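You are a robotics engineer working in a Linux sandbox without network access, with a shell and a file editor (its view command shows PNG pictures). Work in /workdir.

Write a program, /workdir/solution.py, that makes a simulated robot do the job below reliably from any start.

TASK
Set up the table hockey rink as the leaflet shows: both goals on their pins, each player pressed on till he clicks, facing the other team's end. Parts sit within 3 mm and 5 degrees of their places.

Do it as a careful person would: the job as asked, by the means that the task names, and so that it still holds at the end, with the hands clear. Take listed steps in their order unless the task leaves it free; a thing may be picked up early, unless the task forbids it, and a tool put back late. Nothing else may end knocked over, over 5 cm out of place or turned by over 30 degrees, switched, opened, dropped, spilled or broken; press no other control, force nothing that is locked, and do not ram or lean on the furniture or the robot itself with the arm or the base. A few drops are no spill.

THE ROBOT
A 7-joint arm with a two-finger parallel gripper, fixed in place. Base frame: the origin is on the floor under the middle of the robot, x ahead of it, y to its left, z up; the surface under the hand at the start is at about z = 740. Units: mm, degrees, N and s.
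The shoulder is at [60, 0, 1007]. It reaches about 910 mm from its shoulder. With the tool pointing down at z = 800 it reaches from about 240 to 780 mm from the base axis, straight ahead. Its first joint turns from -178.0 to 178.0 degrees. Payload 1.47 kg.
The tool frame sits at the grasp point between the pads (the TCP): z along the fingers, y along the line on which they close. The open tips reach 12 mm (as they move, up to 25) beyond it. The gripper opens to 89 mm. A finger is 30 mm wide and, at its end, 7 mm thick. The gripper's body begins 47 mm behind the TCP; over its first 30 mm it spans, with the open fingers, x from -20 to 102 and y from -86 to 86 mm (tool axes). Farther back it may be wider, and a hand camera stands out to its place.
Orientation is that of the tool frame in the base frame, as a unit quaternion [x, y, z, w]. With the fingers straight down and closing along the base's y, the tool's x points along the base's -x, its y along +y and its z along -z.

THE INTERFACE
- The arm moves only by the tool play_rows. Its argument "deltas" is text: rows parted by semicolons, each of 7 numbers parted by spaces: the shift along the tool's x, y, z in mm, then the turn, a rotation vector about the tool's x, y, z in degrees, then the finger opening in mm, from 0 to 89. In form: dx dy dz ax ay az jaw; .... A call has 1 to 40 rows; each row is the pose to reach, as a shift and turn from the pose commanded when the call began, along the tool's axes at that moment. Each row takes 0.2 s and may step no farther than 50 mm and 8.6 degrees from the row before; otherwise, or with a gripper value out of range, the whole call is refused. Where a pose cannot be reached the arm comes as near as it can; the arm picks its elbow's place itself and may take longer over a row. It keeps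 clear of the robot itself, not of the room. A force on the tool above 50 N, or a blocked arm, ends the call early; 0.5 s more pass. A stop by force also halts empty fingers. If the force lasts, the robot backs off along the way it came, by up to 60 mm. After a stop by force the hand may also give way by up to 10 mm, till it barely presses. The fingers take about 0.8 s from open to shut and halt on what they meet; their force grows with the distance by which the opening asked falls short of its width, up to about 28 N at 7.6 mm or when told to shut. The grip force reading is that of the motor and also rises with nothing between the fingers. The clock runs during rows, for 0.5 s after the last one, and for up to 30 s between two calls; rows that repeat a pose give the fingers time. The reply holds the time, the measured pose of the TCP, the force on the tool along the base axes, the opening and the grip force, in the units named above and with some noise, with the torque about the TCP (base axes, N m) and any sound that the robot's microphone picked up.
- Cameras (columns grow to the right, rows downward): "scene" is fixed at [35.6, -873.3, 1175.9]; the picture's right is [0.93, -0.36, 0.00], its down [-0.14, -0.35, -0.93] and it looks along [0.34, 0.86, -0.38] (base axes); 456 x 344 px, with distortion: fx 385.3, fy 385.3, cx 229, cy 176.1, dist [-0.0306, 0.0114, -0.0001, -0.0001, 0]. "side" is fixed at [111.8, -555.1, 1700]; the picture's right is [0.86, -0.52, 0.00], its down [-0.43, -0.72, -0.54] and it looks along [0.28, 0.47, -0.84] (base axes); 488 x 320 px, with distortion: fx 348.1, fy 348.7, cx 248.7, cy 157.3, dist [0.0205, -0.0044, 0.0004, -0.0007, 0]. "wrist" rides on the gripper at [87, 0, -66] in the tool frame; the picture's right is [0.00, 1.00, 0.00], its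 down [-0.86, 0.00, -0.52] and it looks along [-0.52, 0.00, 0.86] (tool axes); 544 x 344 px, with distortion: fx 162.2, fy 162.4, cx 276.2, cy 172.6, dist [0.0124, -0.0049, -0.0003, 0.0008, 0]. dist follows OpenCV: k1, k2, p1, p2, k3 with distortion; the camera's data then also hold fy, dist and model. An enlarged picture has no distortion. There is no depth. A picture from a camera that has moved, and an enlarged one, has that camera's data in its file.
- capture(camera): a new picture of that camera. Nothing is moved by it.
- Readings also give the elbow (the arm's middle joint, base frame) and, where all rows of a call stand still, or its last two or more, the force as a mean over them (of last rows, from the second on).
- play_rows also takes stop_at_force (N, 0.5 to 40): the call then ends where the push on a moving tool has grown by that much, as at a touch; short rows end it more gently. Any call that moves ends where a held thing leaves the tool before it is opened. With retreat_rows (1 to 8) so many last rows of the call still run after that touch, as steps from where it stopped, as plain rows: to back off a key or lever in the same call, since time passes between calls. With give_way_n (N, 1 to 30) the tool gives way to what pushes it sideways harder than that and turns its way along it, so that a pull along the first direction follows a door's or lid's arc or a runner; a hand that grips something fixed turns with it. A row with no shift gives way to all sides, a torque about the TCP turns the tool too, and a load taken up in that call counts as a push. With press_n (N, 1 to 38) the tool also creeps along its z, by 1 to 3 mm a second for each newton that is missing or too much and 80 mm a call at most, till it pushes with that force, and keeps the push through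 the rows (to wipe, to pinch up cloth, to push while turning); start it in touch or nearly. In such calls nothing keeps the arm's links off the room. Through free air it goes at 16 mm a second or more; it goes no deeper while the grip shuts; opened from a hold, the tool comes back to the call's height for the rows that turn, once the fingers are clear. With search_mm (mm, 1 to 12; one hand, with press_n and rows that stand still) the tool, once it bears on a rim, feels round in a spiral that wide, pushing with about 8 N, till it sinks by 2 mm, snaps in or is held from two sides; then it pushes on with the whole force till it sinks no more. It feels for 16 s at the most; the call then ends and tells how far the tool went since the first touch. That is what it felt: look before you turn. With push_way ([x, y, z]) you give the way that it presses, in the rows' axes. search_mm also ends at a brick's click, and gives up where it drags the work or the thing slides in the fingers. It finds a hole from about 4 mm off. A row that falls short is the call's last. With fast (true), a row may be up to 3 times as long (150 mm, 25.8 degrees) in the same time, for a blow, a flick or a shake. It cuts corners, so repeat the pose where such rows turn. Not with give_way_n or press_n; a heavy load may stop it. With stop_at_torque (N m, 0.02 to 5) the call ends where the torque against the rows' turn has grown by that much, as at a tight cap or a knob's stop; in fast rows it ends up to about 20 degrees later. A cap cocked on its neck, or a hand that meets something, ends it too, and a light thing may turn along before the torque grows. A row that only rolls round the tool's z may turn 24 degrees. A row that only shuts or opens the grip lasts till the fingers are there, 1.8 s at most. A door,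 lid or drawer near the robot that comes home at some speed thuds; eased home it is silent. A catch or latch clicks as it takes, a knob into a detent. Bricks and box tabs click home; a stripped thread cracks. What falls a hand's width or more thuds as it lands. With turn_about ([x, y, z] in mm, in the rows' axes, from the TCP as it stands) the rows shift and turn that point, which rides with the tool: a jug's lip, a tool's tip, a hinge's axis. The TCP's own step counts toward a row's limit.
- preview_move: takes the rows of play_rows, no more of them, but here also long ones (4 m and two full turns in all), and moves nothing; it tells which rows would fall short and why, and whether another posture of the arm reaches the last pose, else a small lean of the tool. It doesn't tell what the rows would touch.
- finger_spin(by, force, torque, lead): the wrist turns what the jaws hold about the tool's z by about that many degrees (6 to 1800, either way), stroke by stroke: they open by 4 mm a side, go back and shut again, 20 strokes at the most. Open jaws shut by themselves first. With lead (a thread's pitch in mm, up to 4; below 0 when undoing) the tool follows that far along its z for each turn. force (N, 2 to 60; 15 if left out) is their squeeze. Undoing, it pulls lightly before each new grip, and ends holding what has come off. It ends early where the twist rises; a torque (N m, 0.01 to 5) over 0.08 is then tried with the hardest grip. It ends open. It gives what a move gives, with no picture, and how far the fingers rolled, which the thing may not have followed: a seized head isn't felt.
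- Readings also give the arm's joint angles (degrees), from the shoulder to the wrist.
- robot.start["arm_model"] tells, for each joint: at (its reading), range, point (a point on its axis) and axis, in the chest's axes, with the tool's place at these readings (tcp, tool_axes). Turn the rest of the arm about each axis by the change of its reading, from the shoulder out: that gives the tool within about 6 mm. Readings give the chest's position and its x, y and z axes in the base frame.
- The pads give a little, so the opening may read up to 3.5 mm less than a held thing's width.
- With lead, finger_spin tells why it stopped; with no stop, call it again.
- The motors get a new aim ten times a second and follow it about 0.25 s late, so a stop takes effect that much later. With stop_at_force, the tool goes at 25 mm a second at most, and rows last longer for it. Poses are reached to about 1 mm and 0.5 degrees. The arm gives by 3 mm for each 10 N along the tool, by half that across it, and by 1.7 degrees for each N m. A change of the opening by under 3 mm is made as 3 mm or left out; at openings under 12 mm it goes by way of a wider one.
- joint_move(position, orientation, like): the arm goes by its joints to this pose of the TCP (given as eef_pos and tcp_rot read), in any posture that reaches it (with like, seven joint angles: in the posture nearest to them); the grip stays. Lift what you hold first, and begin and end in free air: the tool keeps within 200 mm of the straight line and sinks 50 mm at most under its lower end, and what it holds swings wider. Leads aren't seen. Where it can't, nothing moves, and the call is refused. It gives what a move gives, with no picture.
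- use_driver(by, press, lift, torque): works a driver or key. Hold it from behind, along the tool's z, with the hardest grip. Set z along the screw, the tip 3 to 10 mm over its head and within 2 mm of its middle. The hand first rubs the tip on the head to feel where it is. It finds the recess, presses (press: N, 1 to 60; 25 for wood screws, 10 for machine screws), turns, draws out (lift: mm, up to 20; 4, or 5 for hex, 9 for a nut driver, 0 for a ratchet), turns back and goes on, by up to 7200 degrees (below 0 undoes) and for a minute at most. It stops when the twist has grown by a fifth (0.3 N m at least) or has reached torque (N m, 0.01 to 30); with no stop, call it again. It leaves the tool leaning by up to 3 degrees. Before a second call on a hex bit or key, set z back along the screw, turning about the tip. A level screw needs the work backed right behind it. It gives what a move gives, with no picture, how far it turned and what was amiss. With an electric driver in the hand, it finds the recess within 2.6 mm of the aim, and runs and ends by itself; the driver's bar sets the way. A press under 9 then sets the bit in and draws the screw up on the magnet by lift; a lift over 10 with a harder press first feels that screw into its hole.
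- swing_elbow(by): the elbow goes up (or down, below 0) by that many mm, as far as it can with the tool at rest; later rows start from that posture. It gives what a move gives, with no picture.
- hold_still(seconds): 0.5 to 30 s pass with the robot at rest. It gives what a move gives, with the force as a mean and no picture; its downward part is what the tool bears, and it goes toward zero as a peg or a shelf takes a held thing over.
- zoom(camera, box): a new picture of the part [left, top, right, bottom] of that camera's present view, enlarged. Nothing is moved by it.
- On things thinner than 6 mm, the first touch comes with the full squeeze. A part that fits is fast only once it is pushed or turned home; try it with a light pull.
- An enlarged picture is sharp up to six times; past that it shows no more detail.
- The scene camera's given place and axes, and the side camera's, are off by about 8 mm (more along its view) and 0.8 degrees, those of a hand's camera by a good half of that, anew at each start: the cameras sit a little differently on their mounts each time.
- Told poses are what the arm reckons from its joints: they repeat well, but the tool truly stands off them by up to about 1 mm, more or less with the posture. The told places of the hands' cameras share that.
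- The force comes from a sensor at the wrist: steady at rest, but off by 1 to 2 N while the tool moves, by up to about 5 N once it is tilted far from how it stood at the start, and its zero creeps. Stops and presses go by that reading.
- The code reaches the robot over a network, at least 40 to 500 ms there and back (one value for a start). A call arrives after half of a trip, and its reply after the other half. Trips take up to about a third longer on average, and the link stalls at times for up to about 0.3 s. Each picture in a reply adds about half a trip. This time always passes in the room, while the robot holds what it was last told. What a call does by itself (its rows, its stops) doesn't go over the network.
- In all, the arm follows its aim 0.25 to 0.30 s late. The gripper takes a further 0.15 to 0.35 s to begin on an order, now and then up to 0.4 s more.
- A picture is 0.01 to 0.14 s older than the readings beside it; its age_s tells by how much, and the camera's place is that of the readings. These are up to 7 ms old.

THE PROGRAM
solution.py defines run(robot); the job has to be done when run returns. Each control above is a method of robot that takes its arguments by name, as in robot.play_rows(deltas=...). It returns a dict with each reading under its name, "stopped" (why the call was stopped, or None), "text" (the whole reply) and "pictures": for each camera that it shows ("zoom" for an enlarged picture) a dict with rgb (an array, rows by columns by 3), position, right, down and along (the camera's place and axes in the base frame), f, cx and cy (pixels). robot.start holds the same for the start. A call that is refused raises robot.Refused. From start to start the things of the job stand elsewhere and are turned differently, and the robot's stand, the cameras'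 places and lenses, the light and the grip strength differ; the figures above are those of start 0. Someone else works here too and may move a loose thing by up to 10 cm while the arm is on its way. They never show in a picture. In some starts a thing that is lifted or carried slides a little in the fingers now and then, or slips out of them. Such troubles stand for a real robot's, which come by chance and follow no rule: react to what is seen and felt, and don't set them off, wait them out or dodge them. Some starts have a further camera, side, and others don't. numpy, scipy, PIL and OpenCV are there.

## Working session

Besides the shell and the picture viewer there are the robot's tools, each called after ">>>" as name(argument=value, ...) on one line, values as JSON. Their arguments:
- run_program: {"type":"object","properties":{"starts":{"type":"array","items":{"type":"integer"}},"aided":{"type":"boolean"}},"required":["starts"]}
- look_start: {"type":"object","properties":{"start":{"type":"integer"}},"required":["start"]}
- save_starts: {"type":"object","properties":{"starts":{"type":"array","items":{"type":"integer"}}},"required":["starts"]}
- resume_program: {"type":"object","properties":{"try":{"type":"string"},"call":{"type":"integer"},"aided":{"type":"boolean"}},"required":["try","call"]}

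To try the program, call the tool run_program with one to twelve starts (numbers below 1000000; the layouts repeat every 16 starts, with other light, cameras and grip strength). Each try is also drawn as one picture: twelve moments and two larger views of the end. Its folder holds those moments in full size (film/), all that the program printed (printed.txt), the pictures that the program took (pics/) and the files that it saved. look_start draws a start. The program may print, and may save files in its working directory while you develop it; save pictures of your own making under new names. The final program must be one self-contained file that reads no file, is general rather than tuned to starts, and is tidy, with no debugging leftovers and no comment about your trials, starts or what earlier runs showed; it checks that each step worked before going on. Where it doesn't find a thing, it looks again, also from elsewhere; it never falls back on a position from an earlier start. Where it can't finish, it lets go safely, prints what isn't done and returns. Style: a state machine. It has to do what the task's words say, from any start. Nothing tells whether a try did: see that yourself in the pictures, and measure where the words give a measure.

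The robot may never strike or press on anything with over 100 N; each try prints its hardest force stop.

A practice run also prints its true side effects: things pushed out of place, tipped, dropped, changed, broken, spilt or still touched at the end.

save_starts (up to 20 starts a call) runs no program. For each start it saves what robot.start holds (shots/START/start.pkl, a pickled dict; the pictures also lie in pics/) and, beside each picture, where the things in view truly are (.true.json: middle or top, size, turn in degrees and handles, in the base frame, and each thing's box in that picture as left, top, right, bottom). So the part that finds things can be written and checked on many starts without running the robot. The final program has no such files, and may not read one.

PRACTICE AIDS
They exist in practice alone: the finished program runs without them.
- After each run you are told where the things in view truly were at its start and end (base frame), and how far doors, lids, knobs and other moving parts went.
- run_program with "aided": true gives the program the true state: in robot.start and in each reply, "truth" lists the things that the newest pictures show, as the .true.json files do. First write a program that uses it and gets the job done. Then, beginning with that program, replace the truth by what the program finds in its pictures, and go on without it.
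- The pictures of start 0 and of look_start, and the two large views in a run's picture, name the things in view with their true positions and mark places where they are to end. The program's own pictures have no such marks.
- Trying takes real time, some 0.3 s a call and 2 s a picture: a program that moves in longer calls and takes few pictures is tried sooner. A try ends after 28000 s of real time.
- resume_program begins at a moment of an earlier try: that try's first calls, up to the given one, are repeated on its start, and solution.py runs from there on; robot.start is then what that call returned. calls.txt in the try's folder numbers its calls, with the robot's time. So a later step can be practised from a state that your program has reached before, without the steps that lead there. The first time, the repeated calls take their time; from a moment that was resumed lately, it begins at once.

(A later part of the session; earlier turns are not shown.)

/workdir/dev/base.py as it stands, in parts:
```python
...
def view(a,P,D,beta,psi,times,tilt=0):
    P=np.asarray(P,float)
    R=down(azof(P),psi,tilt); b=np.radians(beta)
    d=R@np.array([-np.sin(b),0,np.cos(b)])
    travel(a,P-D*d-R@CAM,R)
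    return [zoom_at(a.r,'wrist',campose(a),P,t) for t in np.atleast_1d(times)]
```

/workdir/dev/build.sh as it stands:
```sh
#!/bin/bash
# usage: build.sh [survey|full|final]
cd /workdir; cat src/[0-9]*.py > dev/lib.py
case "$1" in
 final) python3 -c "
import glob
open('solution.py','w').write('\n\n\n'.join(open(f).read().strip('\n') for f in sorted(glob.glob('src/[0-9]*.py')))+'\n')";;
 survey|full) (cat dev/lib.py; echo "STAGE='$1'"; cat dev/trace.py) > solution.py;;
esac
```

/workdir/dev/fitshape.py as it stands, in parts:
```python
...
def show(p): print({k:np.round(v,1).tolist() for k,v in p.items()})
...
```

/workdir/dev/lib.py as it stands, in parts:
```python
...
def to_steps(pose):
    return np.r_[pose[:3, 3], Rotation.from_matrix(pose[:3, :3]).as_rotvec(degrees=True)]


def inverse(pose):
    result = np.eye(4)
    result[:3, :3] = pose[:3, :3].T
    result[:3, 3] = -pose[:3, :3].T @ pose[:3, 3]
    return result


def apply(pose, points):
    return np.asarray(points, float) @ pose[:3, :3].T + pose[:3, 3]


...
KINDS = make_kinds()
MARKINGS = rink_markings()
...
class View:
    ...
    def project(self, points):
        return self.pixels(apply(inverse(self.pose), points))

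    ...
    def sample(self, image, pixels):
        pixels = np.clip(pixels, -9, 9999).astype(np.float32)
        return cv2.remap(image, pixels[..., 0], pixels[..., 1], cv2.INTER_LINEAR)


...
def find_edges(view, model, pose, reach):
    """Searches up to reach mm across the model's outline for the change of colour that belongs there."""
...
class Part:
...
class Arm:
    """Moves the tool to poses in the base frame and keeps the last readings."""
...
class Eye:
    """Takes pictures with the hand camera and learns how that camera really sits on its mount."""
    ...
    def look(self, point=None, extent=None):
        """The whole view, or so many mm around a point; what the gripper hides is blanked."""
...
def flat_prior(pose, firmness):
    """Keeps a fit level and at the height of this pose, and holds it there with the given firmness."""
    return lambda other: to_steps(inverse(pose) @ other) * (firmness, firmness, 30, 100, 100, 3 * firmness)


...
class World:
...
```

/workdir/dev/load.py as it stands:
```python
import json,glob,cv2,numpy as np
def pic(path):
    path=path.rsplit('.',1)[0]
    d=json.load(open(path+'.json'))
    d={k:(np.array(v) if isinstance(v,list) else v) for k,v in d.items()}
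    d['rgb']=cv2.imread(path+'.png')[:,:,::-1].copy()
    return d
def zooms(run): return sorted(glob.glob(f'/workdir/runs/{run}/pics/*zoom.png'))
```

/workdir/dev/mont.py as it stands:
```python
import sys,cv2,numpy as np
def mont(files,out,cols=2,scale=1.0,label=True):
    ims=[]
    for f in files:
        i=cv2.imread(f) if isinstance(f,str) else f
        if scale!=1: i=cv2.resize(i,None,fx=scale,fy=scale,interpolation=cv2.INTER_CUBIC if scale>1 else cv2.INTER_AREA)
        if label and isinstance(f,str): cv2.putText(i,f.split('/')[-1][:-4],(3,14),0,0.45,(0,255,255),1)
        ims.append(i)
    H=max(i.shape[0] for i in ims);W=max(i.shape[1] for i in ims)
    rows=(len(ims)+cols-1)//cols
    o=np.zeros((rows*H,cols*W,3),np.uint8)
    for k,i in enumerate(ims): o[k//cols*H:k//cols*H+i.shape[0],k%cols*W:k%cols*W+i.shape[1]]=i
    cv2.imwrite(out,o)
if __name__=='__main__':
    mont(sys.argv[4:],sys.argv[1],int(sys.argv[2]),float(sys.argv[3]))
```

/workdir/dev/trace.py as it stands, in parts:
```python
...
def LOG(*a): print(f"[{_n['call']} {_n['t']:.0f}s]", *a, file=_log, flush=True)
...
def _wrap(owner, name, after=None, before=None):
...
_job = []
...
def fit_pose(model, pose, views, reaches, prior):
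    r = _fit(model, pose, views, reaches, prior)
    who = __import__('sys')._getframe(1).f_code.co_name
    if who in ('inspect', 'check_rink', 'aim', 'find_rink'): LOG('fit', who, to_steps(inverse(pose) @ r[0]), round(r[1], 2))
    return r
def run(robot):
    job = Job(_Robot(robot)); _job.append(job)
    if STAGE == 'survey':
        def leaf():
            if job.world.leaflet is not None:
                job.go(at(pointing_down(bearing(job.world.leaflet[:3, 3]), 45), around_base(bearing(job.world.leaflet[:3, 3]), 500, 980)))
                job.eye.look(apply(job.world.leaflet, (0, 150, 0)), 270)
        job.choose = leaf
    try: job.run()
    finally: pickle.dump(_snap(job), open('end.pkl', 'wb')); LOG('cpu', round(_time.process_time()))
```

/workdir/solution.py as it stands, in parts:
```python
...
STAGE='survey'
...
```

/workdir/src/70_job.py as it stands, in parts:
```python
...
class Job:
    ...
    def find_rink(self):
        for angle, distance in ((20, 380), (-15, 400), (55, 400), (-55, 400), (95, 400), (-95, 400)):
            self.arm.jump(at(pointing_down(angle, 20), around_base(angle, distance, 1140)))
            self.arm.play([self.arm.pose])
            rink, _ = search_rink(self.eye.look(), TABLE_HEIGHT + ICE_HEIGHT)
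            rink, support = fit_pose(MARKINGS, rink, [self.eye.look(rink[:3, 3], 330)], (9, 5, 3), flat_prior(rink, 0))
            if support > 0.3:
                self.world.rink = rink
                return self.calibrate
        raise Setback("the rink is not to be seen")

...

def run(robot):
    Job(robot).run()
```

```bash
cd /workdir; for n in 0 1 2 3 6 8 9 13; do echo "--- $n"; awk '/== leaf|SETBACK/{exit} /\] (rink|leaflet|fit find|identify)/{print}' runs/009_start$n/trace.txt | sed -E 's/^\[([0-9]+) [0-9]+s\]/\1/; s/identify \[[^]]*\] //; s/ up\[.*\] s/ s/; s/ +/ /g' | tr '\n' ';' | cut -c1-1100; echo; grep calib runs/009_start$n/trace.txt | tail -1 | sed -E 's/ +/ /g'; done; python3 dev/mont.py v/a.png 3 0.8 $(ls runs/009_start13/pics/*zoom.png | head -6)
```

```text
--- 0
3 rink [458.9 56.5 774.3 0. 0. -94.4] 0.28;4 fit find_rink [ 1.3 -0. 0. -0. 0. 0.1] 0.8;16 leaflet [-67.6 214.9 -34.3 -0. -0. 6. ] 0.98;19 goal [482.5 432.5 761.3] s0.94 o1933 OK 1.5s;22 red skater [309.1 451.5 753.8] s0.85 o440 OK 1.6s;23 blue skater [341.6 535.3 750.7] s0.76 o495 OK 1.3s;26 red skater [217.1 175.3 755.6] s0.64 o534 OK 1.5s;27 blue goalie [259.6 116.4 750.9] s0.79 o669 OK 1.4s;31 goal [ 243.1 -283.3 761.3] s0.95 o2020 OK 1.5s;32 red goalie [ 237.2 -145.4 751.2] s0.58 o807 OK 1.6s;33 blue skater [ 331.6 -393.5 750.7] s0.81 o488 OK 1.4s;34 blue skater [ 365.4 -332. 751.1] s0.70 o264 OK 1.3s;37 red skater [ 503. -413.3 753.3] s0.80 o627 OK 1.5s;

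[14 24s] calib [454. 49.5 773.2 0. 0. -94.1] [ 0.6 5.1 3.2 -0.1 0.4 -0.2]
--- 1
3 rink [575.3 17.6 774.3 0. 0. -93.2] 0.2;4 fit find_rink [ 1.2 -0.5 0. -0. 0. 0.2] 0.65;17 leaflet [ 35.9 216.5 -34.3 0. 0. 4. ] 0.96;20 goal [702.1 374.1 763.5] s0.81 o1684 OK 1.6s;23 red skater [377.7 256.5 755.1] s0.68 o530 OK 1.7s;24 blue skater [344.9 445.3 752.5] s0.82 o559 OK 1.4s;25 blue goalie [459.1 372.5 753.3] s0.75 o639 OK 1.5s;28 red skater [377.2 97.9 755.1] s0.79 o527 OK 1.6s;29 blue skater [361.9 -26.1 753. ] s0.79 o435 OK 1.3s;32 red skater [ 369.7 -213.6 755.4] s0.67 o623 OK 1.5s;33 red goalie [ 603.7 -362.2 753.7] s0.63 o286 OK 1.5s;34 blue skater [ 460.2 -377.5 752.9] s0.82 o427 OK 1.3s;37 goal [ 667. -360.2 763.5] s0.84 o1684 OK 1.4s;

[14 24s] calib [572.3 12.1 775.4 0. 0. -93. ] [0. 3. 1.2 0. 0.4 0.1]
--- 2
3 rink [533.9 162. 774.3 0. 0. -88.2] 0.24;4 fit find_rink [ 1.2 -0.2 0. -0. 0. 0. ] 0.74;17 leaflet [-55.9 229.9 -34.3 0. -0. -4. ] 0.98;20 goal [609.6 662.2 762.6] s0.85 o1934 OK 1.5s;21 red skater [496.1 636.1 754.8] s0.88 o707 OK 1.7s;24 red skater [395. 634.4 754.6] s0.74 o486 OK 1.6s;25 blue skater [373.3 556.4 752.2] s0.85 o493 OK 1.4s;26 blue goalie [354.2 490.7 752.4] s0.77 o672 OK 1.4s;29 blue skater [319. -27.8 753.8] s0.78 o497 OK 1.3s;30 blue skater [340.2 80.6 752. ] s0.86 o353 OK 1.3s;33 red skater [ 526.6 -221. 754.9] s0.69 o650 OK 1.5s;34 red goalie [ 443. -188.5 753. ] s0.63 o667 OK 1.4s;37 goal [ 725.1 -226.4 762.6] s0.89 o1679 OK 1.4s;

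[14 24s] calib [535.5 160.7 774.6 0. 0. -88.1] [-2. 1.6 1.7 0.5 0.3 0. ]
--- 3
3 rink [ 452.6 -112.1 774.3 0. 0. -89.9] 0.22;4 fit find_rink [ 0.4 0.1 -0.1 -0. 0. -0.2] 0.42;16 leaflet [124. 210. -34.3 -0. 0. -0. ] 0.97;19 goal [485.8 331.8 761.7] s0.75 o1798 OK 1.5s;20 red skater [587.3 246.4 754.2] s0.78 o474 OK 1.6s;21 blue skater [404.8 246.6 751.6] s0.63 o425 OK 1.4s;25 red skater [255.9 167.2 753.8] s0.83 o605 OK 1.7s;29 blue goalie [241.4 11.6 751.6] s0.74 o583 OK 1.3s;32 red skater [ 228.7 -514.8 753.6] s0.82 o458 OK 1.5s;33 red goalie [ 432.8 -489.3 752. ] s0.68 o381 OK 1.6s;34 blue skater [ 335.2 -512.3 751.4] s0.83 o348 OK 1.3s;35 blue skater [ 268.3 -399.8 751.6] s0.64 o486 OK 1.3s;38 goal [ 603.9 -499.7 761.9] s0.83 o1847 OK 1.4s;

[14 28s] calib [ 446.4 -113.7 773.8 0. 0. -90. ] [ 1.6 4.3 -11.9 -0.3 -0.9 0. ]
--- 6
3 rink [390. 364.5 774.3 0. 0. -44.9] 0.22;4 fit find_rink [ 1. -1. 0. 0. 0. -0.] 0.7;18 leaflet [ 4. 245.9 -34.3 -0. -0. -2. ] 0.95;21 goal [327.9 770.7 762.8] s0.69 o1815 OK 1.6s;22 red skater [ 89.3 585. 755.4] s0.68 o619 OK 1.5s;23 red skater [143.2 681.4 755.3] s0.91 o642 OK 1.7s;26 blue skater [ -1.5 488.4 752.1] s0.84 o510 OK 1.5s;29 blue goalie [161.8 331.3 752.8] s0.74 o688 OK 1.4s;32 red skater [654.1 103.7 755.3] s0.70 o494 OK 1.4s;33 red goalie [571. 16.2 752.9] s0.71 o586 OK 1.5s;34 blue skater [466. 18.4 751.9] s0.75 o571 OK 1.3s;35 blue skater [621.8 31.6 752.2] s0.67 o440 OK 1.3s;38 goal [737.5 163.5 762.9] s0.91 o1652 OK 1.4s;

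[15 26s] calib [392.5 356.5 774.8 0. 0. -44.9] [ 3.1 1.1 -1.6 0.2 0.5 0. ]
--- 8
3 rink [449.5 292.4 774.3 -0. -0. -42.1] 0.23;4 fit find_rink [ 0.4 -0.8 -0. -0. -0. -0.1] 0.68;18 leaflet [ 68. 238. -34.3 -0. -0. 0. ] 0.96;21 red skater [192.8 655. 754.6] s0.74 o562 OK 1.5s;22 goal [336.3 681.7 762.1] s0.68 o1722 OK 1.5s;23 blue skater [ 82.1 584.4 751.8] s0.79 o487 OK 1.3s;24 blue goalie [ 72.9 482.6 752.7] s0.61 o278 OK 1.3s;27 goal [170. 252.6 761.6] s0.20 o267 NO 1.5s;30 goal [165. 243. 778.5] s0.24 o324 NO 1.6s;33 blue skater [785.8 12.7 752. ] s0.61 o548 OK 1.5s;34 red skater [654. -33.8 754.7] s0.84 o625 OK 1.5s;35 blue skater [588.1 -83. 751.8] s0.86 o482 OK 1.5s;38 goal [852.2 103.7 762.6] s0.92 o1815 OK 1.5s;39 red goalie [703.8 285.2 751.8] s0.69 o556 OK 1.5s;42 red skater [178.4 284.7 755.3] s0.80 o620 OK 1.5s;

[15 27s] calib [448.6 295.1 774.5 -0. -0. -42.3] [ 0.7 -2.2 -0.4 -0.2 -0.4 -0.1]
--- 9
3 rink [580.6 163.8 774.3 0. 0. 88.9] 0.18;4 fit find_rink [-1.2 0.3 0. -0. -0. 0.1] 0.38;17 leaflet [-20. 178. -34.3 0. 0. 0. ] 1.0;20 goal [725. 534.1 763.1] s0.82 o1757 OK 1.5s;21 blue goalie [546.8 575. 752.7] s0.79 o747 OK 1.4s;24 red skater [374.7 345.2 754.8] s0.69 o580 OK 1.5s;25 blue skater [380.1 461.1 752.4] s0.75 o593 OK 1.3s;28 red skater [382. 271.9 755.2] s0.78 o609 OK 1.6s;29 blue skater [353.7 46.1 752.5] s0.77 o532 OK 1.4s;32 red skater [ 493.7 -198.3 755. ] s0.75 o567 OK 1.5s;33 red goalie [361.9 -66.9 753.1] s0.58 o884 OK 1.7s;34 blue skater [ 416.4 -218.5 752.8] s0.84 o469 OK 1.3s;37 goal [ 701.8 -194.6 763.1] s0.65 o1610 OK 1.5s;

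[14 28s] calib [578.4 162. 775. -0. -0. 89.1] [-1.8 1.1 5.5 0. 0.2 -0.1]
--- 13
3 rink [531.2 28.8 774.3 0. 0. -90.2] 0.19;4 fit find_rink [ 1.1 0.4 -0. -0. 0. -0.3] 0.28;7 rink [532.4 20.4 774.3 -0. -0. -90.1] 0.18;8 fit find_rink [ 0.8 0.2 -0. 0. -0. -0. ] 0.25;11 rink [525.3 35.9 774.3 0. 0. -90.3] 0.17;12 fit find_rink [ 1.2 0.6 -0. -0. 0. -0.4] 0.29;15 rink [526.4 12.8 774.3 -0. -0. -89.9] 0.17;16 fit find_rink [ 2.2 -1.5 -0. -0. -0. -0. ] 0.26;19 rink [-105.3 590.8 774.3 0. 0. -112.7] 0.03;20 fit find_rink [ 0.3 0.4 0. -0. 0. -0.1] 0.01;23 rink [-122.2 -566.9 774.3 0. -0. -119.2] 0.01;24 fit find_rink [-1.7 -0.4 -0. 0. 0. 1.2] 0.0;
```

View /workdir/v/a.png

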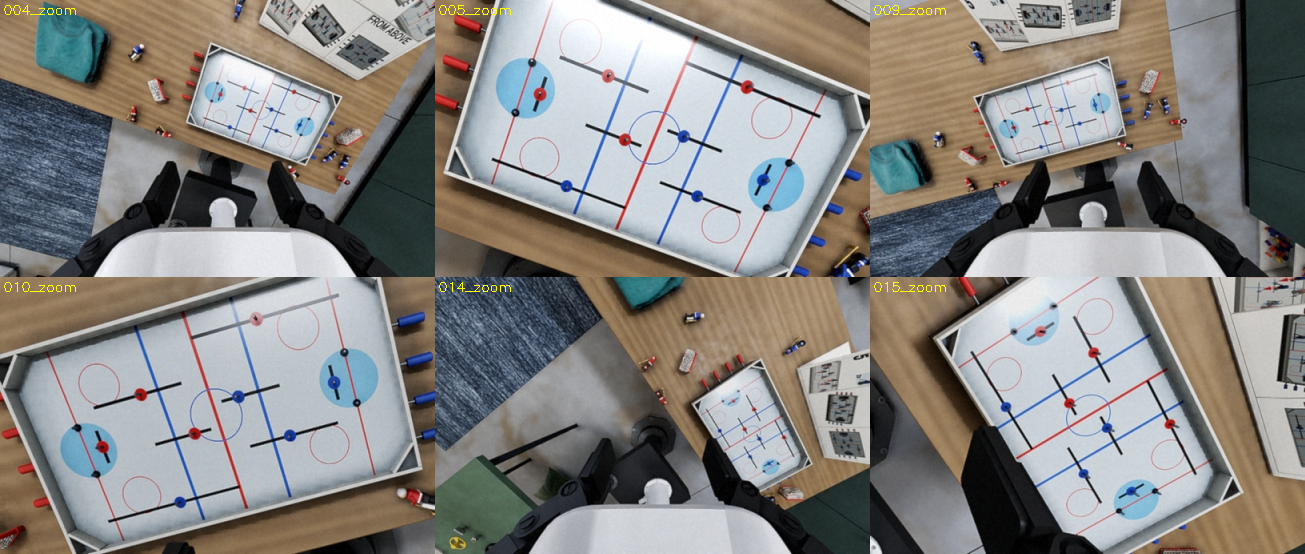

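```bash
cd /workdir; python3 - <<'EOF'
p='/workdir/src/70_job.py'; s=open(p).read()
s=s.replace('''            rink, support = fit_pose(MARKINGS, rink, [self.eye.look(rink[:3, 3], 330)], (9, 5, 3), flat_prior(rink, 0))
            if support > 0.3:''','''            _, support = fit_pose(MARKINGS, rink, [self.eye.look(rink[:3, 3], 330)], (9, 5, 3), lambda pose: [])
            if support > 0.3:''')
open(p,'w').write(s)
p='/workdir/dev/trace.py'; s=open(p).read()
a=s.index("    if STAGE == 'survey':"); b=s.index("    try: job.run()")
s=s[:a]+'''    if STAGE == 'survey': job.choose = lambda: None
'''+s[b:]
s=s.replace("def run(robot):","""_print = print
def print(*a, **k):
    if k: _print(*a, **k)
    else:
        LOG('PRINT', *a)
        if str(a[0]).startswith(('Not done', 'The rink')): _print(str(a[0])[:150], 'setbacks', _job[0].setbacks)
def _leaf(r, b, j):
    if j.world.leaflet is not None: j.eye.look(apply(j.world.leaflet, (0, 150, 0)), 250)
_wrap(Job, 'find_leaflet', _leaf)
def run(robot):""")
open(p,'w').write(s)
EOF
dev/build.sh full
cat > dev/show.sh <<'EOF'
#!/bin/bash
# show.sh run [from] [to] [all]: compact trace
f=$(ls -d /workdir/runs/$1* | head -1)/trace.txt
awk -v a=${2:-0} -v b=${3:-99999} '{n=substr($1,2)+0} n>=a && n<=b' $f | sed -E 's/^\[([0-9]+) [0-9]+s\]/\1/; s/ +/ /g; s/\[ /[/g; s/-0\. /0 /g; s/\. / /g; s/ on the rink//' | if [ -z "$4" ]; then grep -vE '^[0-9]+ (play_|swing|joint) .*\] *$'; else cat; fi | cut -c1-230
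EOF
chmod +x dev/show.sh
```

```text
(no output)
```

>>> run_program(starts=[13])

```text
start 13: the program ran to its end; ended at 1329 s after 679 calls; force stops 0; side effects: none; picture: runs/010_start13/film.png
truly, at the start (base frame, mm): table hockey rink middle [530.0, 25.0, 767.0], turned -90.0 degrees; hockey goal middle [467.0, 397.0, 762.0], turned -54.0 degrees; hockey goal middle [555.0, -341.0, 762.0], turned -124.0 degrees; red hockey goalie middle [346.0, -208.0, 752.0], turned 151.0 degrees; red hockey skater middle [351.0, 480.0, 754.0], turned 96.0 degrees; red hockey skater middle [322.0, 344.0, 754.0], turned -1.0 degrees; red hockey skater middle [380.0, -427.0, 751.0], turned 167.0 degrees; blue hockey goalie middle [564.0, 504.0, 752.0], turned 58.0 degrees; blue hockey skater middle [458.0, -317.0, 751.0], turned -120.0 degrees; blue hockey skater middle [457.0, -386.0, 751.0], turned -86.0 degrees; blue hockey skater middle [809.0, 224.0, 751.0], turned -91.0 degrees
truly, at the end (base frame, mm): table hockey rink middle [530.0, 25.0, 767.0], turned -90.0 degrees; hockey goal middle [530.0, 221.0, 796.0], turned -90.0 degrees; hockey goal middle [530.0, -170.0, 796.0], turned 90.0 degrees; red hockey goalie middle [530.0, 180.0, 806.0], turned -89.0 degrees; red hockey skater middle [628.0, -67.0, 806.0], turned -90.0 degrees; red hockey skater middle [580.0, 103.0, 806.0], turned -90.0 degrees; red hockey skater middle [515.0, 53.0, 806.0], turned -90.0 degrees; blue hockey goalie middle [530.0, -129.0, 806.0], turned -93.0 degrees; blue hockey skater middle [545.0, -3.0, 806.0], turned -91.0 degrees; blue hockey skater middle [432.0, 117.0, 806.0], turned -93.0 degrees; blue hockey skater middle [480.0, -53.0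, 806.0], turned -90.0 degrees; leaflet middle [872.0, -76.0, 873.0], turned -96.0 degrees
The rink is set up. setbacks 0
```

View /workdir/runs/010_start13/film.png

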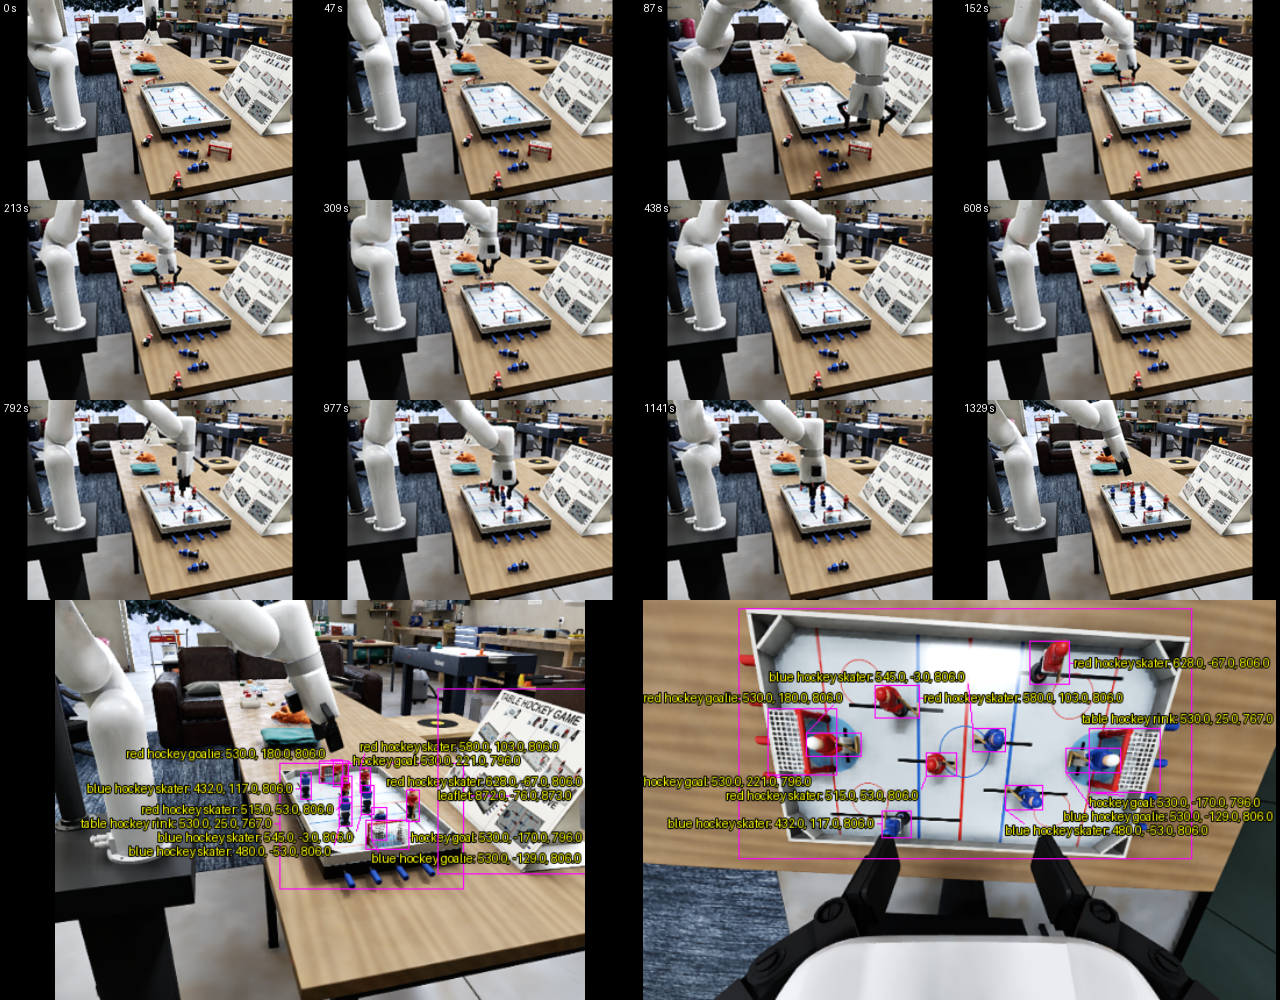

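```bash
cd /workdir; dev/show.sh 010 40 | grep -E 'load|aim|inspect \[|heard|look_again|== (approach|press_on|recover)|identify|STOP|reach' | sed -E 's/ q \[[^]]*\]//; s/up\[.*\] s/s/' | cut -c1-130 | head -120
```

```text
40 identify [797.2 218.8 754.3] blue skater [808.8 224.5 751.9] s0.72 o354 OK 1.1s
40 == approach goal at (180, -0) seat tw-90 lean0 op89 c0.0
43 look_again True [-0.1 -0.2 0 -0.1 -0.2 0.2]
49 load 0.67 [0 0.5 0.6 0.3 0.1 0.4] w 65.9
53 load 0.61 [-0.3 -1 -0.5 -0.4 -0.2 -0.3] w 65.9
55 load 0.59 [0.6 0.1 -0.6 0.3 -0.2 0.4] w 65.9
55 fit aim [-0.3 0.2 0 0 0 0 ] 0.93
55 aim [0.3 -0.3 0 0 0 0 ] held [-0.6 0.9 23.5 0.3 0.7 -0.4]
64 fit inspect [-0.2 -1.1 -0.5 0 -0.1 0.2] 0.82
64 == approach goal at (-180, 0) seat tw-99 lean0 op89 c0.0
66 look_again True [0.1 0.3 0 0.1 -0.2 -0.1]
72 load 0.7 [0.8 -0.1 0 -0.3 -0.1 0 ] w 65.9
75 load 0.44 [0.2 0.2 0.4 0 -0.8 0.1] w 65.9
77 load 0.47 [-0.9 0.1 0.1 0.6 0.7 0 ] w 65.9
77 fit aim [-0.2 -0.2 0 0 0 0 ] 0.74
77 aim [-0.2 -0.3 0 0 0 0 ] held [0.1 0.3 23 0.6 -0.5 -0.6]
88 fit inspect [-1.1 0.4 3.1 -0.3 1.9 1.8] 0.32
88 == approach goal at (-180, 0) seat tw-114 lean0 op89 c0.0
90 look_again True [0.9 -0.7 -3.2 0.3 -2.1 -1.8]
97 load 0.52 [0.4 0.2 -0.5 0.1 -0.8 0.3] w 65.9
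100 load 0.5 [0 -0.3 1.1 -0.7 -0.5 -0.3] w 65.9
102 load 0.52 [-0.3 0.2 -0.6 0.7 0.4 0.1] w 65.9
102 fit aim [-0.1 -0.2 0 0 0 0 ] 0.75
102 aim [-0.1 -0.2 0 0 0 0 ] held [0.4 0.4 23.5 0.5 -0.2 -0.2]
114 fit inspect [-0.1 0 -0.6 0 -0.1 -0.1] 0.76
114 == approach red goalie at (-158, 0) bring nearer tw95 lean30 op36 c9.5
117 look_again True [-0.4 1.6 -0.3 1.4 0 1.3]
123 load 0.48 [-0.9 -0.7 -0.4 3.5 -0.3 -1.6] w 21.3
125 load 0.22 [0 0 0 0 0 0.] w 20.8
130 == approach red goalie at (-158, 0) stand up tw82 lean20 op36 c0.0
132 look_again True [0.7 -1.4 -0.8 -0.9 -0.2 -4.6]
138 load 0.35 [-0.5 -1.2 1 -0.2 -0.6 -1.2] w 21.3
140 load 0.32 [1.2 0.2 0.8 -0.4 0.1 0.4] w 21.3
145 == approach red goalie at (-158, 0) seat tw10 lean0 op42 c1.0
147 look_again True [0.1 1 0 0.1 0.1 0.1]
153 load 0.63 [-1.1 -0.4 1.7 -0.8 0.7 -1.2] w 24.3
156 load 0.59 [1.1 0.4 -0.9 0.2 -0.6 0.4] w 24.3
158 load 0.54 [-1.8 -0.2 1.8 0.1 0.6 -0.9] w 24.3
158 fit aim [0 -0.5 0 0 0 0 ] 0.73
158 aim [0 -0.5 0 0 0 0 ] held [1.6 -0.1 21.3 -0.1 0.6 0.8]
176 == press_on_head
194 fit inspect [1 -0.3 -0.9 0 -0.5 0.2] 0.43
194 == approach blue goalie at (158, -0) stand up tw-91 lean10 op44 c2.5
196 look_again False [0 0 0 0 0 0.]
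199 identify [613.1 428.5 754.3] blue goalie [608.5 434.2 752.8] s0.72 o406 OK 1.2s
199 == approach blue goalie at (158, -0) stand up tw-91 lean20 op36 c0.0
201 look_again True [-0.3 0.5 -0.4 0 0 -0.1]
207 load 0.3 [0 0 0 0 0 0.] w 20.8
210 load 0.37 [1.3 2.1 2.2 2.7 -2.4 0.2] w 20.8
215 == approach blue goalie at (158, -0) seat tw-0 lean0 op42 c0.0
217 look_again True [-0.6 -0.6 0 0 0.1 0.4]
223 load 0.49 [-2.1 0.5 1.6 0.4 0.8 -0.9] w 24.3
226 load 0.54 [1.3 -0.6 -0.4 -0.4 -0.5 -0.5] w 24.3
228 load 0.48 [0 -0.2 0 0.1 0.3 0.1] w 24.3
228 fit aim [-0.2 0.4 0 0 0 0 ] 0.84
228 aim [0.2 -0.4 0 0 0 0 ] held [-0.5 1.4 23.1 0.5 -0.2 0.3]
245 == press_on_head
274 fit inspect [-0.6 -1.1 -0.6 -0.1 0.2 -0.7] 0.5
274 == approach red skater at (-35, -15) stand up tw-143 lean20 op40 c0.0
277 look_again True [0.2 0 -0.9 1 -0.2 0.8]
283 load 0.2 [0 0 0 0 0 0.] w 22.4
285 load 0.32 [1 -3.4 -2.3 -7.1 1.6 -10.6] w 22.4
290 == approach red skater at (-85, 50) seat tw6 lean0 op42 c0.0
292 look_again True [0.6 -0.4 0 0 0.2 -12.7]
295 look_again True [-0.2 -0.2 0 0 0 -0.4]
301 load 0.58 [-0.5 0 -0.1 0.7 -0.1 -0.2] w 24.3
304 load 0.48 [-0.4 0.5 0.7 0.1 0.1 0 ] w 24.3
306 load 0.51 [-1.3 -0.1 1.3 0.3 0.7 -0.9] w 24.3
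306 fit aim [0 0.2 0 0 0 0 ] 0.66
306 aim [0.1 0.2 0 0 0 0 ] held [-1.1 -0.9 21.1 0.1 -0.8 0.8]
323 fit inspect [-1 0 -0.5 0 0.1 -0.5] 0.6
323 == approach red skater at (85, 98) stand up tw128 lean20 op40 c0.0
326 look_again True [-0.5 -0.3 -0.1 0 0.1 -0.9]
332 load 0.46 [1.8 -2.5 1.2 -0.3 -1.9 -2.3] w 21.3
334 load 0.51 [-1.5 0 3.7 -1.7 -2.7 0.4] w 21.3
339 == approach red skater at (-35, -15) seat tw9 lean0 op42 c1.0
341 look_again True [0.7 0.8 0 0 0.2 -6.1]
347 load 0.66 [0.7 0.4 0 0.3 -0.5 0.3] w 24.3
350 load 0.66 [0.7 -0.5 -0.3 -0.1 -0.4 -0.2] w 24.3
352 load 0.7 [-0.1 -0.5 0 0 -0.2 0.1] w 24.3
352 fit aim [0.3 -0.1 0 0 0 0 ] 0.83
352 aim [0.3 -0.2 0 0 0 0 ] held [0.1 -0.7 23 -0.1 -0.2 -0.2]
368 == press_on_head
383 fit inspect [-0.3 0.1 0.2 0 0.1 0.1] 0.65
383 == approach red skater at (85, 98) stand up tw-52 lean20 op40 c0.0
385 look_again True [-0.2 -0.3 -0.5 -0.3 0.2 -1.7]
391 load 0.26 [0 0 0 0 0 0.] w 22.4
394 load 0.39 [0.3 -3.1 -0.3 -6 0.6 -10 ] w 22.4
399 == approach red skater at (85, 98) seat tw-155 lean0 op42 c0.0
402 look_again True [0 -0.1 0 0 0.1 -13.6]
405 look_again True [0.1 -0.1 0 0.1 0 -0.9]
411 load 0.51 [0.7 0.2 0.1 0.5 -0.7 -0.5] w 24.3
414 load 0.45 [-1 0.1 0.6 0 0 0 ] w 24.3
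416 load 0.48 [-1 -0.2 1.1 0 0.7 -0.4] w 24.3
416 fit aim [-0.1 0.7 0 0 0 0 ] 0.66
416 aim [-0.1 0.7 0 0 0 0 ] held [-0.5 -1 21.9 0.1 -0.7 0.7]
433 == press_on_head
451 fit inspect [-0.9 0.5 -0.5 0 0.1 -0.2] 0.61
451 == approach blue skater at (85, -50) stand up tw-172 lean10 op40 c0.7
453 look_again True [0.3 0.4 0.3 0.3 0.2 1.1]
459 load 0.59 [-1 0.2 1.3 -0.3 -0.9 3.6] w 22.7
462 load 0.48 [1 -0.4 -0.5 -0.9 0.2 0.2] w 22.7
467 == approach blue skater at (35, 15) seat tw-116 lean0 op42 c0.0
469 look_again True [-1.3 1.3 0 0 0.2 -3.6]
476 load 0.45 [-0.4 0.2 1.1 0.4 0.4 -0.5] w 24.3
480 load 0.6 [1.2 -0.3 -1.2 -0.1 -0.7 0.4] w 24.3
482 load 0.64 [-0.9 0 1.2 0.3 0.5 -0.3] w 24.3
482 fit aim [0 0.3 0 0 0 0 ] 0.89
482 aim [0 -0.3 0 0 0 0 ] held [-0.9 0.5 22.2 0.4 -0.5 0.4]
499 == press_on_head
529 fit inspect [-0.3 -0.8 -0.5 0 0.2 -1.2] 0.65
529 == approach blue skater at (-85, -98) stand up tw162 lean20 op40 c0.0
531 look_again True [0.3 0.7 -0.2 1 0 1.7]
538 load 0.53 [-0.3 1.9 1.2 1.5 -0.9 5.2] w 21.3
541 load 0.59 [0.3 0.2 0.7 0.3 0 -0.1] w 21.3
546 == approach blue skater at (85, -50) seat tw-154 lean0 op42 c0.0
548 look_again True [0.2 -0.4 0 0.1 0.1 -2.2]
555 load 0.51 [-0.6 0.5 1.1 1 0 -0.3] w 24.3
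559 load 0.66 [0.9 -0.7 -0.8 -0.1 -0.4 -0.2] w 24.3
561 load 0.7 [-0.5 0.1 0.2 0 0.3 0 ] w 24.3
```

```bash
cd /workdir; ls -l --time-style=full-iso runs/009_start0/solution.py runs/009_start13/printed.txt runs/010_start13/solution.py runs/010_start13/printed.txt solution.py | awk '{print $7,$9}'; tail -1 runs/010_start13/trace.txt; dev/show.sh 010 228 274 all | sed -E 's/ q \[[^]]*\]//; s/play_ //' | cut -c1-110; grep heard runs/010_start13/trace.txt | sed -E 's/ +/ /g; s/ q \[[^]]*\]//' | cut -c1-120; dev/show.sh 010 561 | grep -E 'inspect \[|aim \[.*held'
```

```text
16:01:34.503544823 runs/009_start0/solution.py
16:02:17.256977079 runs/009_start13/printed.txt
16:39:10.841070444 runs/010_start13/printed.txt
16:07:54.914554744 runs/010_start13/solution.py
16:07:40.370686852 solution.py
[679 1328s] cpu 65
228 load 0.48 [0 -0.2 0 0.1 0.3 0.1] w 24.3
228 fit aim [-0.2 0.4 0 0 0 0 ] 0.84
228 aim [0.2 -0.4 0 0 0 0 ] held [-0.5 1.4 23.1 0.5 -0.2 0.3]
229 [530.1 -129.9 850.1] w 24.3 F [0.3 -0.2 -0.3] 
230 [530.2 -130 850.2] w 24.3 F [0.2 -0.2 -0.3] 
231 [529.7 -131.2 850.1] w 24.3 F [0.2 -0.2 -0.3] 
232 [530.1 -129.9 850.2] w 24.3 F [0.3 -0.3 -0.2] 
233 [530.1 -130.1 831.4] w 24.3 F [0.6 -0.4 0.4] TOUCH 
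233 == press_in_grip
234 [530.2 -130.2 831.3] w 24.3 F [0.1 -0.3 2.3] 
235 [530.3 -130.3 831.2] w 24.3 F [-1 -0.1 6.3] 
236 [530.3 -130.4 831.2] w 24.3 F [-0.5 -0.2 7.7] 
237 [530.5 -130.6 831.1] w 24.3 F [-2.1 0.2 11.4] 
238 [530.6 -130.7 831.1] w 24.3 F [-3 0.5 13.2] 
239 [530.9 -130.8 830.9] w 24.3 F [-2.9 0.7 15.8] 
240 [530.9 -130.8 830.9] w 24.3 F [-2.8 0.6 16.2] 
241 [530.5 -130.7 831 ] w 24.3 F [1 -0.5 8.7] 
242 [530.3 -130.7 831 ] w 24.3 F [1.7 -0.7 5 ] 
243 [530.3 -130.6 831 ] w 24.3 F [2.9 -1 2.8] 
244 [528.4 -130.3 828.9] w 42.1 F [0.9 -0.5 0.7] 
245 [528.9 -130.2 873.7] w 42.1 F [0.1 -0.5 -0.1] 
245 == press_on_head
246 [529 -132.9 882.2] w 42.1 F [0.2 -0.2 -0.1] 
247 [529 -132.9 882.1] w 0.0 F [0.3 -0.3 -0.1] 
248 [529.3 -133.1 870.7] w 0.0 F [0.4 -0.6 0.1] 
249 [529.1 -134 871.8] w 0.0 F [0.2 -0.6 -0.1] 
250 [529.4 -132.9 871.9] w 0.0 F [0.1 -0.5 -0.2] 
251 [529.7 -133.5 863.1] w 0.0 F [0.2 -0.5 0.5] TOUCH 
252 [529.5 -133.5 863 ] w 0.0 F [0 -0.5 2 ] 
253 [530.1 -133.6 862.8] w 0.0 F [-0.4 -0.1 5.4] 
254 [530.2 -133.6 862.7] w 0.0 F [-0.6 -0.2 7.1] 
255 [531.2 -133.6 862.5] w 0.0 F [-1 0 10.] 
256 [531.6 -133.6 862.4] w 0.0 F [-0.7 0.1 11.5] 
257 [531.5 -133.6 862.4] w 0.0 F [-0.6 0.1 13 ] 
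258 [531.9 -133.8 862.2] w 0.0 F [-1 0.1 16 ] 
259 [532.3 -134 862.2] w 0.0 F [-2.6 0.5 18.3] 
260 [532.4 -133.8 862.1] w 0.0 F [-3.2 0.9 21.5] 
261 [532.4 -133.8 862.1] w 0.0 F [-3.9 2.3 23.4] 
262 [532.3 -133.7 862.1] w 0.0 F [-3.8 1.2 26 ] 
263 [532.4 -133.7 862 ] w 0.0 F [-4.6 2.6 28.2] 
264 [532.4 -133.6 862 ] w 0.0 F [-5.7 1.8 30.1] 
265 [532.4 -133.5 861.9] w 0.0 F [-5.2 2.9 32.8] 
266 [532.4 -133.4 861.9] w 0.0 F [-6.3 2 34.7] 
267 [532.3 -133.4 861.8] w 0.0 F [-6 3.1 37.5] 
268 [532.3 -133.3 861.8] w 0.0 F [-5.3 1.8 38.3] 
269 [530.3 -133.1 861.1] w 0.0 F [-10.6 3.5 42.5] ['heard: snap']
270 [528.1 -132.5 861.8] w 0.0 F [6.3 -1.6 6.3] 
271 [525.4 -133.2 876 ] w 0.0 F [0.3 -0.3 -0.1] 
272 [529.6 -132.9 881.3] w 0.0 F [0.3 -0.3 -0.1] 
273 [529.6 -132.8 881.3] w 41.6 F [0.4 -0.3 -0.2] 
273 == inspect
274 fit inspect [-0.6 -1.1 -0.6 -0.1 0.2 -0.7] 0.5
274 PRINT blue goalie at (158, -0): set
274 == choose
274 == approach red skater at (-35, -15) stand up tw-143 lean20 op40 c0.0
[190 369s] play_ [531.7 183.3 861.5] w 0.0 F [-5.2 -1.6 20.7] ['heard: snap']
[269 523s] play_ [ 530.3 -133.1 861.1] w 0.0 F [-10.6 3.5 42.5] ['heard: snap']
[317 619s] play_ [580.8 107. 829.3] w 24.3 F [-5.4 -0.1 15.2] ['heard: snap']
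[379 739s] play_ [516.6 59.8 861.4] w 0.0 F [-2.9 0. 16. ] ['heard: snap']
[447 873s] play_ [629. -61.5 861.3] w 0.0 F [-5.1 -0.2 19.8] ['heard: snap']
[525 1022s] play_ [542.7 -10.3 861.7] w 0.0 F [ 6.8 -0.2 10.2] ['heard: snap']
[601 1170s] play_ [481.6 -60.1 861.1] w 0.0 F [-8.3 1.1 44.4] ['heard: snap']
[672 1314s] play_ [434.1 110.8 861.4] w 0.0 F [-8.2 -3.2 35. ] ['heard: snap']
561 aim [0.1 -0.4 0 0 0 0 ] held [-0.5 0.5 22.8 -0.2 0 0.1]
606 fit inspect [-0.6 -0.6 -0.5 0 0.2 -0.1] 0.67
636 aim [-0.7 -0.3 0 0 0 0.2] held [0.1 -0.2 22.6 -0.3 0 -0.1]
676 fit inspect [-0.6 -0.2 -0.6 0 0.2 -3.5] 0.68
```

```bash
cd /workdir; cat > dev/replay.py <<'EOF'
import sys,pickle,glob,os
sys.path.insert(0,'/workdir/dev')
from lib import *
from load import pic
from mont import mont
np.set_printoptions(precision=1,suppress=True,linewidth=170)
class R: pass
_r=R(); _r.start=pickle.load(open('/workdir/shots/0/start.pkl','rb')); ARM=Arm(_r)
class Run:
    def __init__(s,name):
        s.dir=sorted(glob.glob(f'/workdir/runs/{name}*'))[0]; s.looks=pickle.load(open(s.dir+'/looks.pkl','rb'))
        s.files=sorted(glob.glob(s.dir+'/pics/*zoom.png'),key=lambda f:int(os.path.basename(f).split('_')[0]))
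        s.by={l['call']:(l,f) for l,f in zip(s.looks,s.files)}
    def get(s,call):
        l,f=s.by[call]; p=pic(f)
        class Rob:
            def zoom(self,**k): return {'pictures':{'zoom':p}}
        a=copy.copy(ARM); a.pose=l['tool']; a.width=l['width']; e=Eye(_r,ARM); e.arm=a; e.robot=Rob(); e.mount=l['mount']; e.balance=l['balance']
        w=World(ARM.chain); w.rink=l['rink']; w.leaflet=l['leaflet']; w.loose=[Part(KINDS[k],P) for k,P in l['loose']]
        for pl,d in zip(w.places,l['done']): pl.done=d
        return e.look(),w,l
def draw(view,items,s=1.0,gain=1.0):
    im=np.clip(view.rgb*gain*(0.6+0.4*view.free[...,None]),0,255).astype(np.uint8)[:,:,::-1]
    im=cv2.resize(im,None,fx=s,fy=s,interpolation=cv2.INTER_CUBIC)
    for model,pose in items:
        e=find_edges(view,model,pose,0.8)
        if e:
            for p,w in zip(view.project(apply(pose,e.points)),e.weights):
                cv2.circle(im,tuple(((p+0.5)*s-0.5).round().astype(int).tolist()),1,(0,255,0) if w>0.4 else (255,0,255),-1)
    return im
EOF
cd dev; python3 - <<'EOF'
from replay import *
r=Run('010'); print(len(r.looks),len(r.files),sorted(r.by)[-4:])
v,w,l=r.get(sorted(r.by)[-1]); ims=[]; items=[]
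for pl in w.places:
    T=w.rink@pl.pose
    P,s=fit_pose(pl.kind.shape,T,[v],(4,2.5,1.5,0.8),lambda o:to_steps(inverse(T)@o)*(0.1,0.1,2,2,2,0)); print(pl,to_steps(inverse(T)@P),round(s,2)); items.append((pl.kind.shape,P))
for c,k in ((88,0),(274,3),(676,7)):
    v,w,l=r.get(c); pl=w.places[l['place']]; ims.append(draw(v,[(pl.kind.shape,w.rink@pl.pose)]))
for c in (125,283,228):
    v,w,l=r.get(c); ims.append(draw(v,[(KINDS[l['load'][0]].shape,l['tool']@l['load'][1])],gain=1.3))
mont(ims,'../v/a.png',3)
print([ (c,os.path.basename(r.by[c][1])) for c in sorted(r.by)[:12]])
EOF
```

```text
146 146 [634, 636, 676, 678]
goal at (-180, 0) on the rink [-0.7  0.5  0.2 -0.1  0.   0.2] 0.68
goal at (180, -0) on the rink [-0.3 -0.6  0.1 -0.1  0.   0.4] 0.67
red goalie at (-158, 0) on the rink [-0.2  0.5 -0.  -0.1 -0.2  1.1] 0.56
blue goalie at (158, -0) on the rink [ 0.2 -0.9  0.  -0.  -0.1 -1.7] 0.59
red skater at (85, 98) on the rink [-0.3  0.6  0.1 -0.   0.3  0.6] 0.66
red skater at (-85, 50) on the rink [-0.4  0.3 -0.1 -0.1  0.2  2.8] 0.55
red skater at (-35, -15) on the rink [-0.1  0.7 -0.1 -0.   0.1 -0.6] 0.5
blue skater at (-85, -98) on the rink [ 0.5 -0.3  0.   0.3  0.1 -0.9] 0.66
blue skater at (85, -50) on the rink [ 0.1 -0.6 -0.1  0.   0.3 -0.9] 0.59
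blue skater at (35, 15) on the rink [ 0.7 -0.2 -0.   0.1  0.1 -2.2] 0.51
[(3, '004_zoom.png'), (4, '005_zoom.png'), (6, '007_zoom.png'), (8, '010_zoom.png'), (10, '012_zoom.png'), (12, '015_zoom.png'), (14, '017_zoom.png'), (17, '021_zoom.png'), (18, '022_zoom.png'), (20, '025_zoom.png'), (21, '026_zoom.png'), (22, '027_zoom.png')]
```

View /workdir/v/a.png

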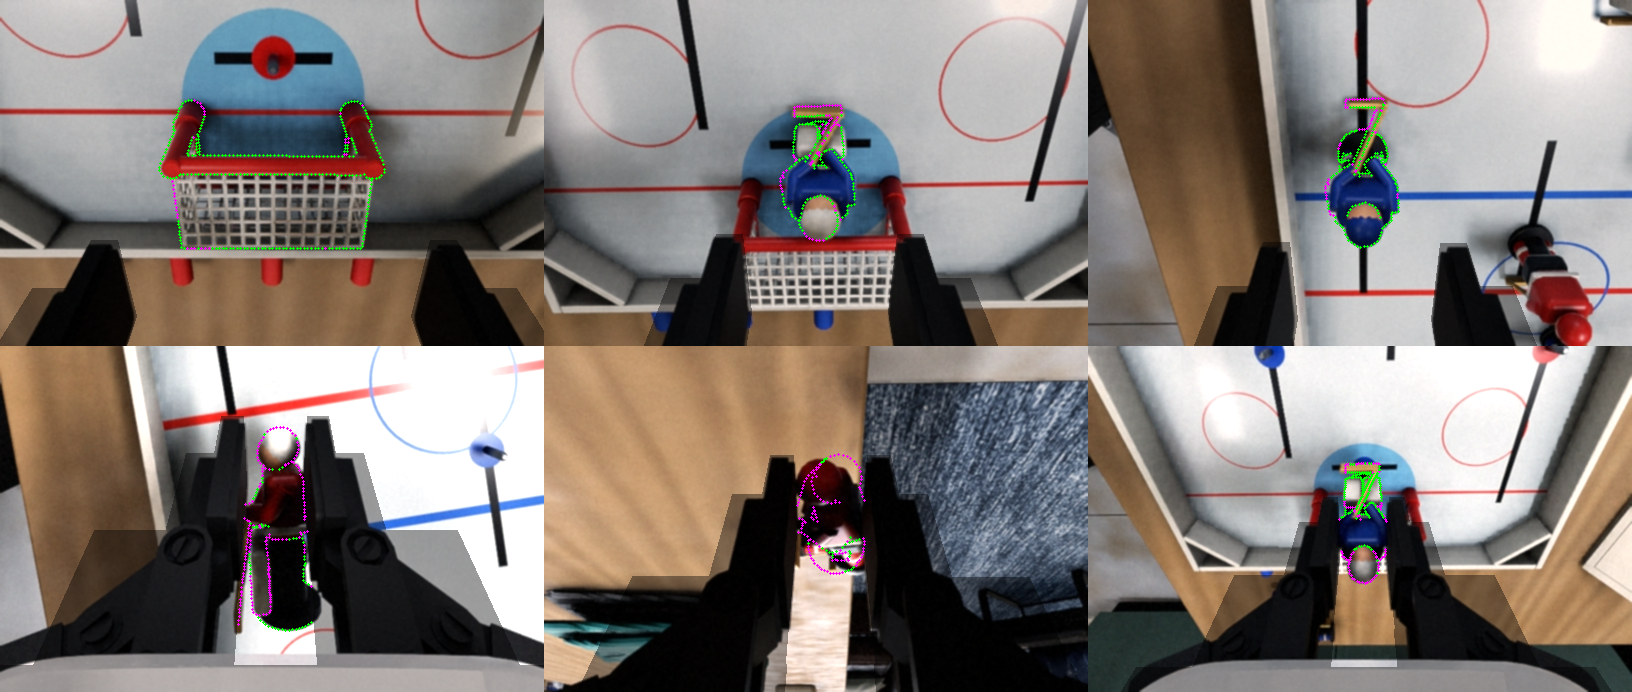

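```bash
cd /workdir; dev/show.sh 010 634 676 all | sed -E 's/ q \[[^]]*\]//; s/play_ //' | cut -c1-80 | grep -v '==' | awk 'NR<=24 || NR>=36'; cd dev; python3 - <<'EOF'
from replay import *
r=Run('010')
v,w,l=r.get(18); cv2.imwrite('../v/b.png',draw(v,[],1.6))
for c in (274,676,228):
    v,w,l=r.get(c); pl=w.places[l['place']]; T=w.rink@pl.pose if c!=228 else l['tool']@l['load'][1]
    x=17.4 if 'goalie' in pl.kind.name else 24.1
    print(v.sample(v.rgb,v.project(apply(T,[[(x,y,6.5) for y in (-4,0,4)]+[(x+6,0,0)]])))[0].round())
EOF
```

```text
634 load 0.68 [0.9 -0.6 -0.8 -0.1 -0.9 0.2] w 24.3
635 [432.2 112.2 852.6] w 24.3 F [0.3 -0.1 -0.4] 
636 load 0.7 [-0.4 0.2 0.4 0 0.2 -0.1] w 24.3
636 fit aim [0.3 0.6 0 0 0 0.2] 0.69
636 aim [-0.7 -0.3 0 0 0 0.2] held [0.1 -0.2 22.6 -0.3 0 -0.1]
637 [431.8 112.2 849.1] w 24.3 F [0.2 0 -0.3] 
638 [433 112.1 849 ] w 24.3 F [0.3 0 -0.2] 
639 [433 112.1 849.1] w 24.3 F [0.2 0 -0.2] 
640 [432.1 112.3 849.3] w 24.3 F [0.3 0.1 -0.3] 
641 [432 111.8 830.8] w 24.3 F [0.6 0.1 0.3] TOUCH 
642 [432.2 111.9 830.7] w 24.3 F [0.1 0 2.2] 
643 [432.5 111.9 830.6] w 24.3 F [-0.8 -0.1 6.5] 
644 [432.7 112.1 830.9] w 24.3 F [-0.9 -0.9 8.4] 
645 [432.8 112.1 830.8] w 24.3 F [-2.5 -0.2 12.6] 
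646 [433 112.1 830.7] w 24.3 F [-3.1 -0.3 14.6] 
647 [433 112.3 830.6] w 24.3 F [-2.6 -0.9 16.3] 
648 [432.8 112.3 830.7] w 24.3 F [0.8 0 8 ] 
649 [432.4 112.1 830.8] w 24.3 F [2.3 0.9 3.2] 
650 [432.4 112.1 830.8] w 24.3 F [1.8 1 3.4] 
651 [432.4 112 830.8] w 24.3 F [2.5 1.4 1.4] 
652 [431.3 111.5 830.3] w 42.1 F [0.8 0.2 0.2] 
653 [431.3 111.2 875.2] w 42.1 F [0.1 0.1 0 ] 
654 [431.9 109.7 881.8] w 42.1 F [0.2 -0.1 -0.3] 
655 [431.9 109.7 881.8] w 0.0 F [0.3 -0.1 -0.3] 
667 [435.6 110.9 862.3] w 0.0 F [-3.1 -0.8 20.6] 
668 [435.5 111 862.2] w 0.0 F [-2.1 -1.3 21.9] 
669 [435.5 111.1 862.2] w 0.0 F [-4 -1.9 26.1] 
670 [435.5 111.2 862.1] w 0.0 F [-5.1 -2.2 28.4] 
671 [435.5 111.1 862.1] w 0.0 F [-6.3 -1.3 31.9] 
672 [434.1 110.8 861.4] w 0.0 F [-8.2 -3.2 35 ] ['heard: snap']
673 [428.2 109 864 ] w 0.0 F [0.3 0.3 0 ] 
674 [431.9 109.4 880.9] w 0.0 F [0.2 0.2 0 ] 
675 [431.9 109.4 880.9] w 41.6 F [0.2 0.2 -0.2] 
676 fit inspect [-0.6 -0.2 -0.6 0 0.2 -3.5] 0.68
676 PRINT blue skater at (-85, -98): set
[[148. 114.  66.]
 [162. 127.  74.]
 [178. 140.  82.]
 [169. 172. 173.]]
[[211. 169. 101.]
 [220. 180. 107.]
 [211. 172. 104.]
 [  6.   7.   7.]]
[[137. 105.  60.]
 [139. 107.  60.]
 [144. 109.  63.]
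 [ 79. 128. 162.]]
```

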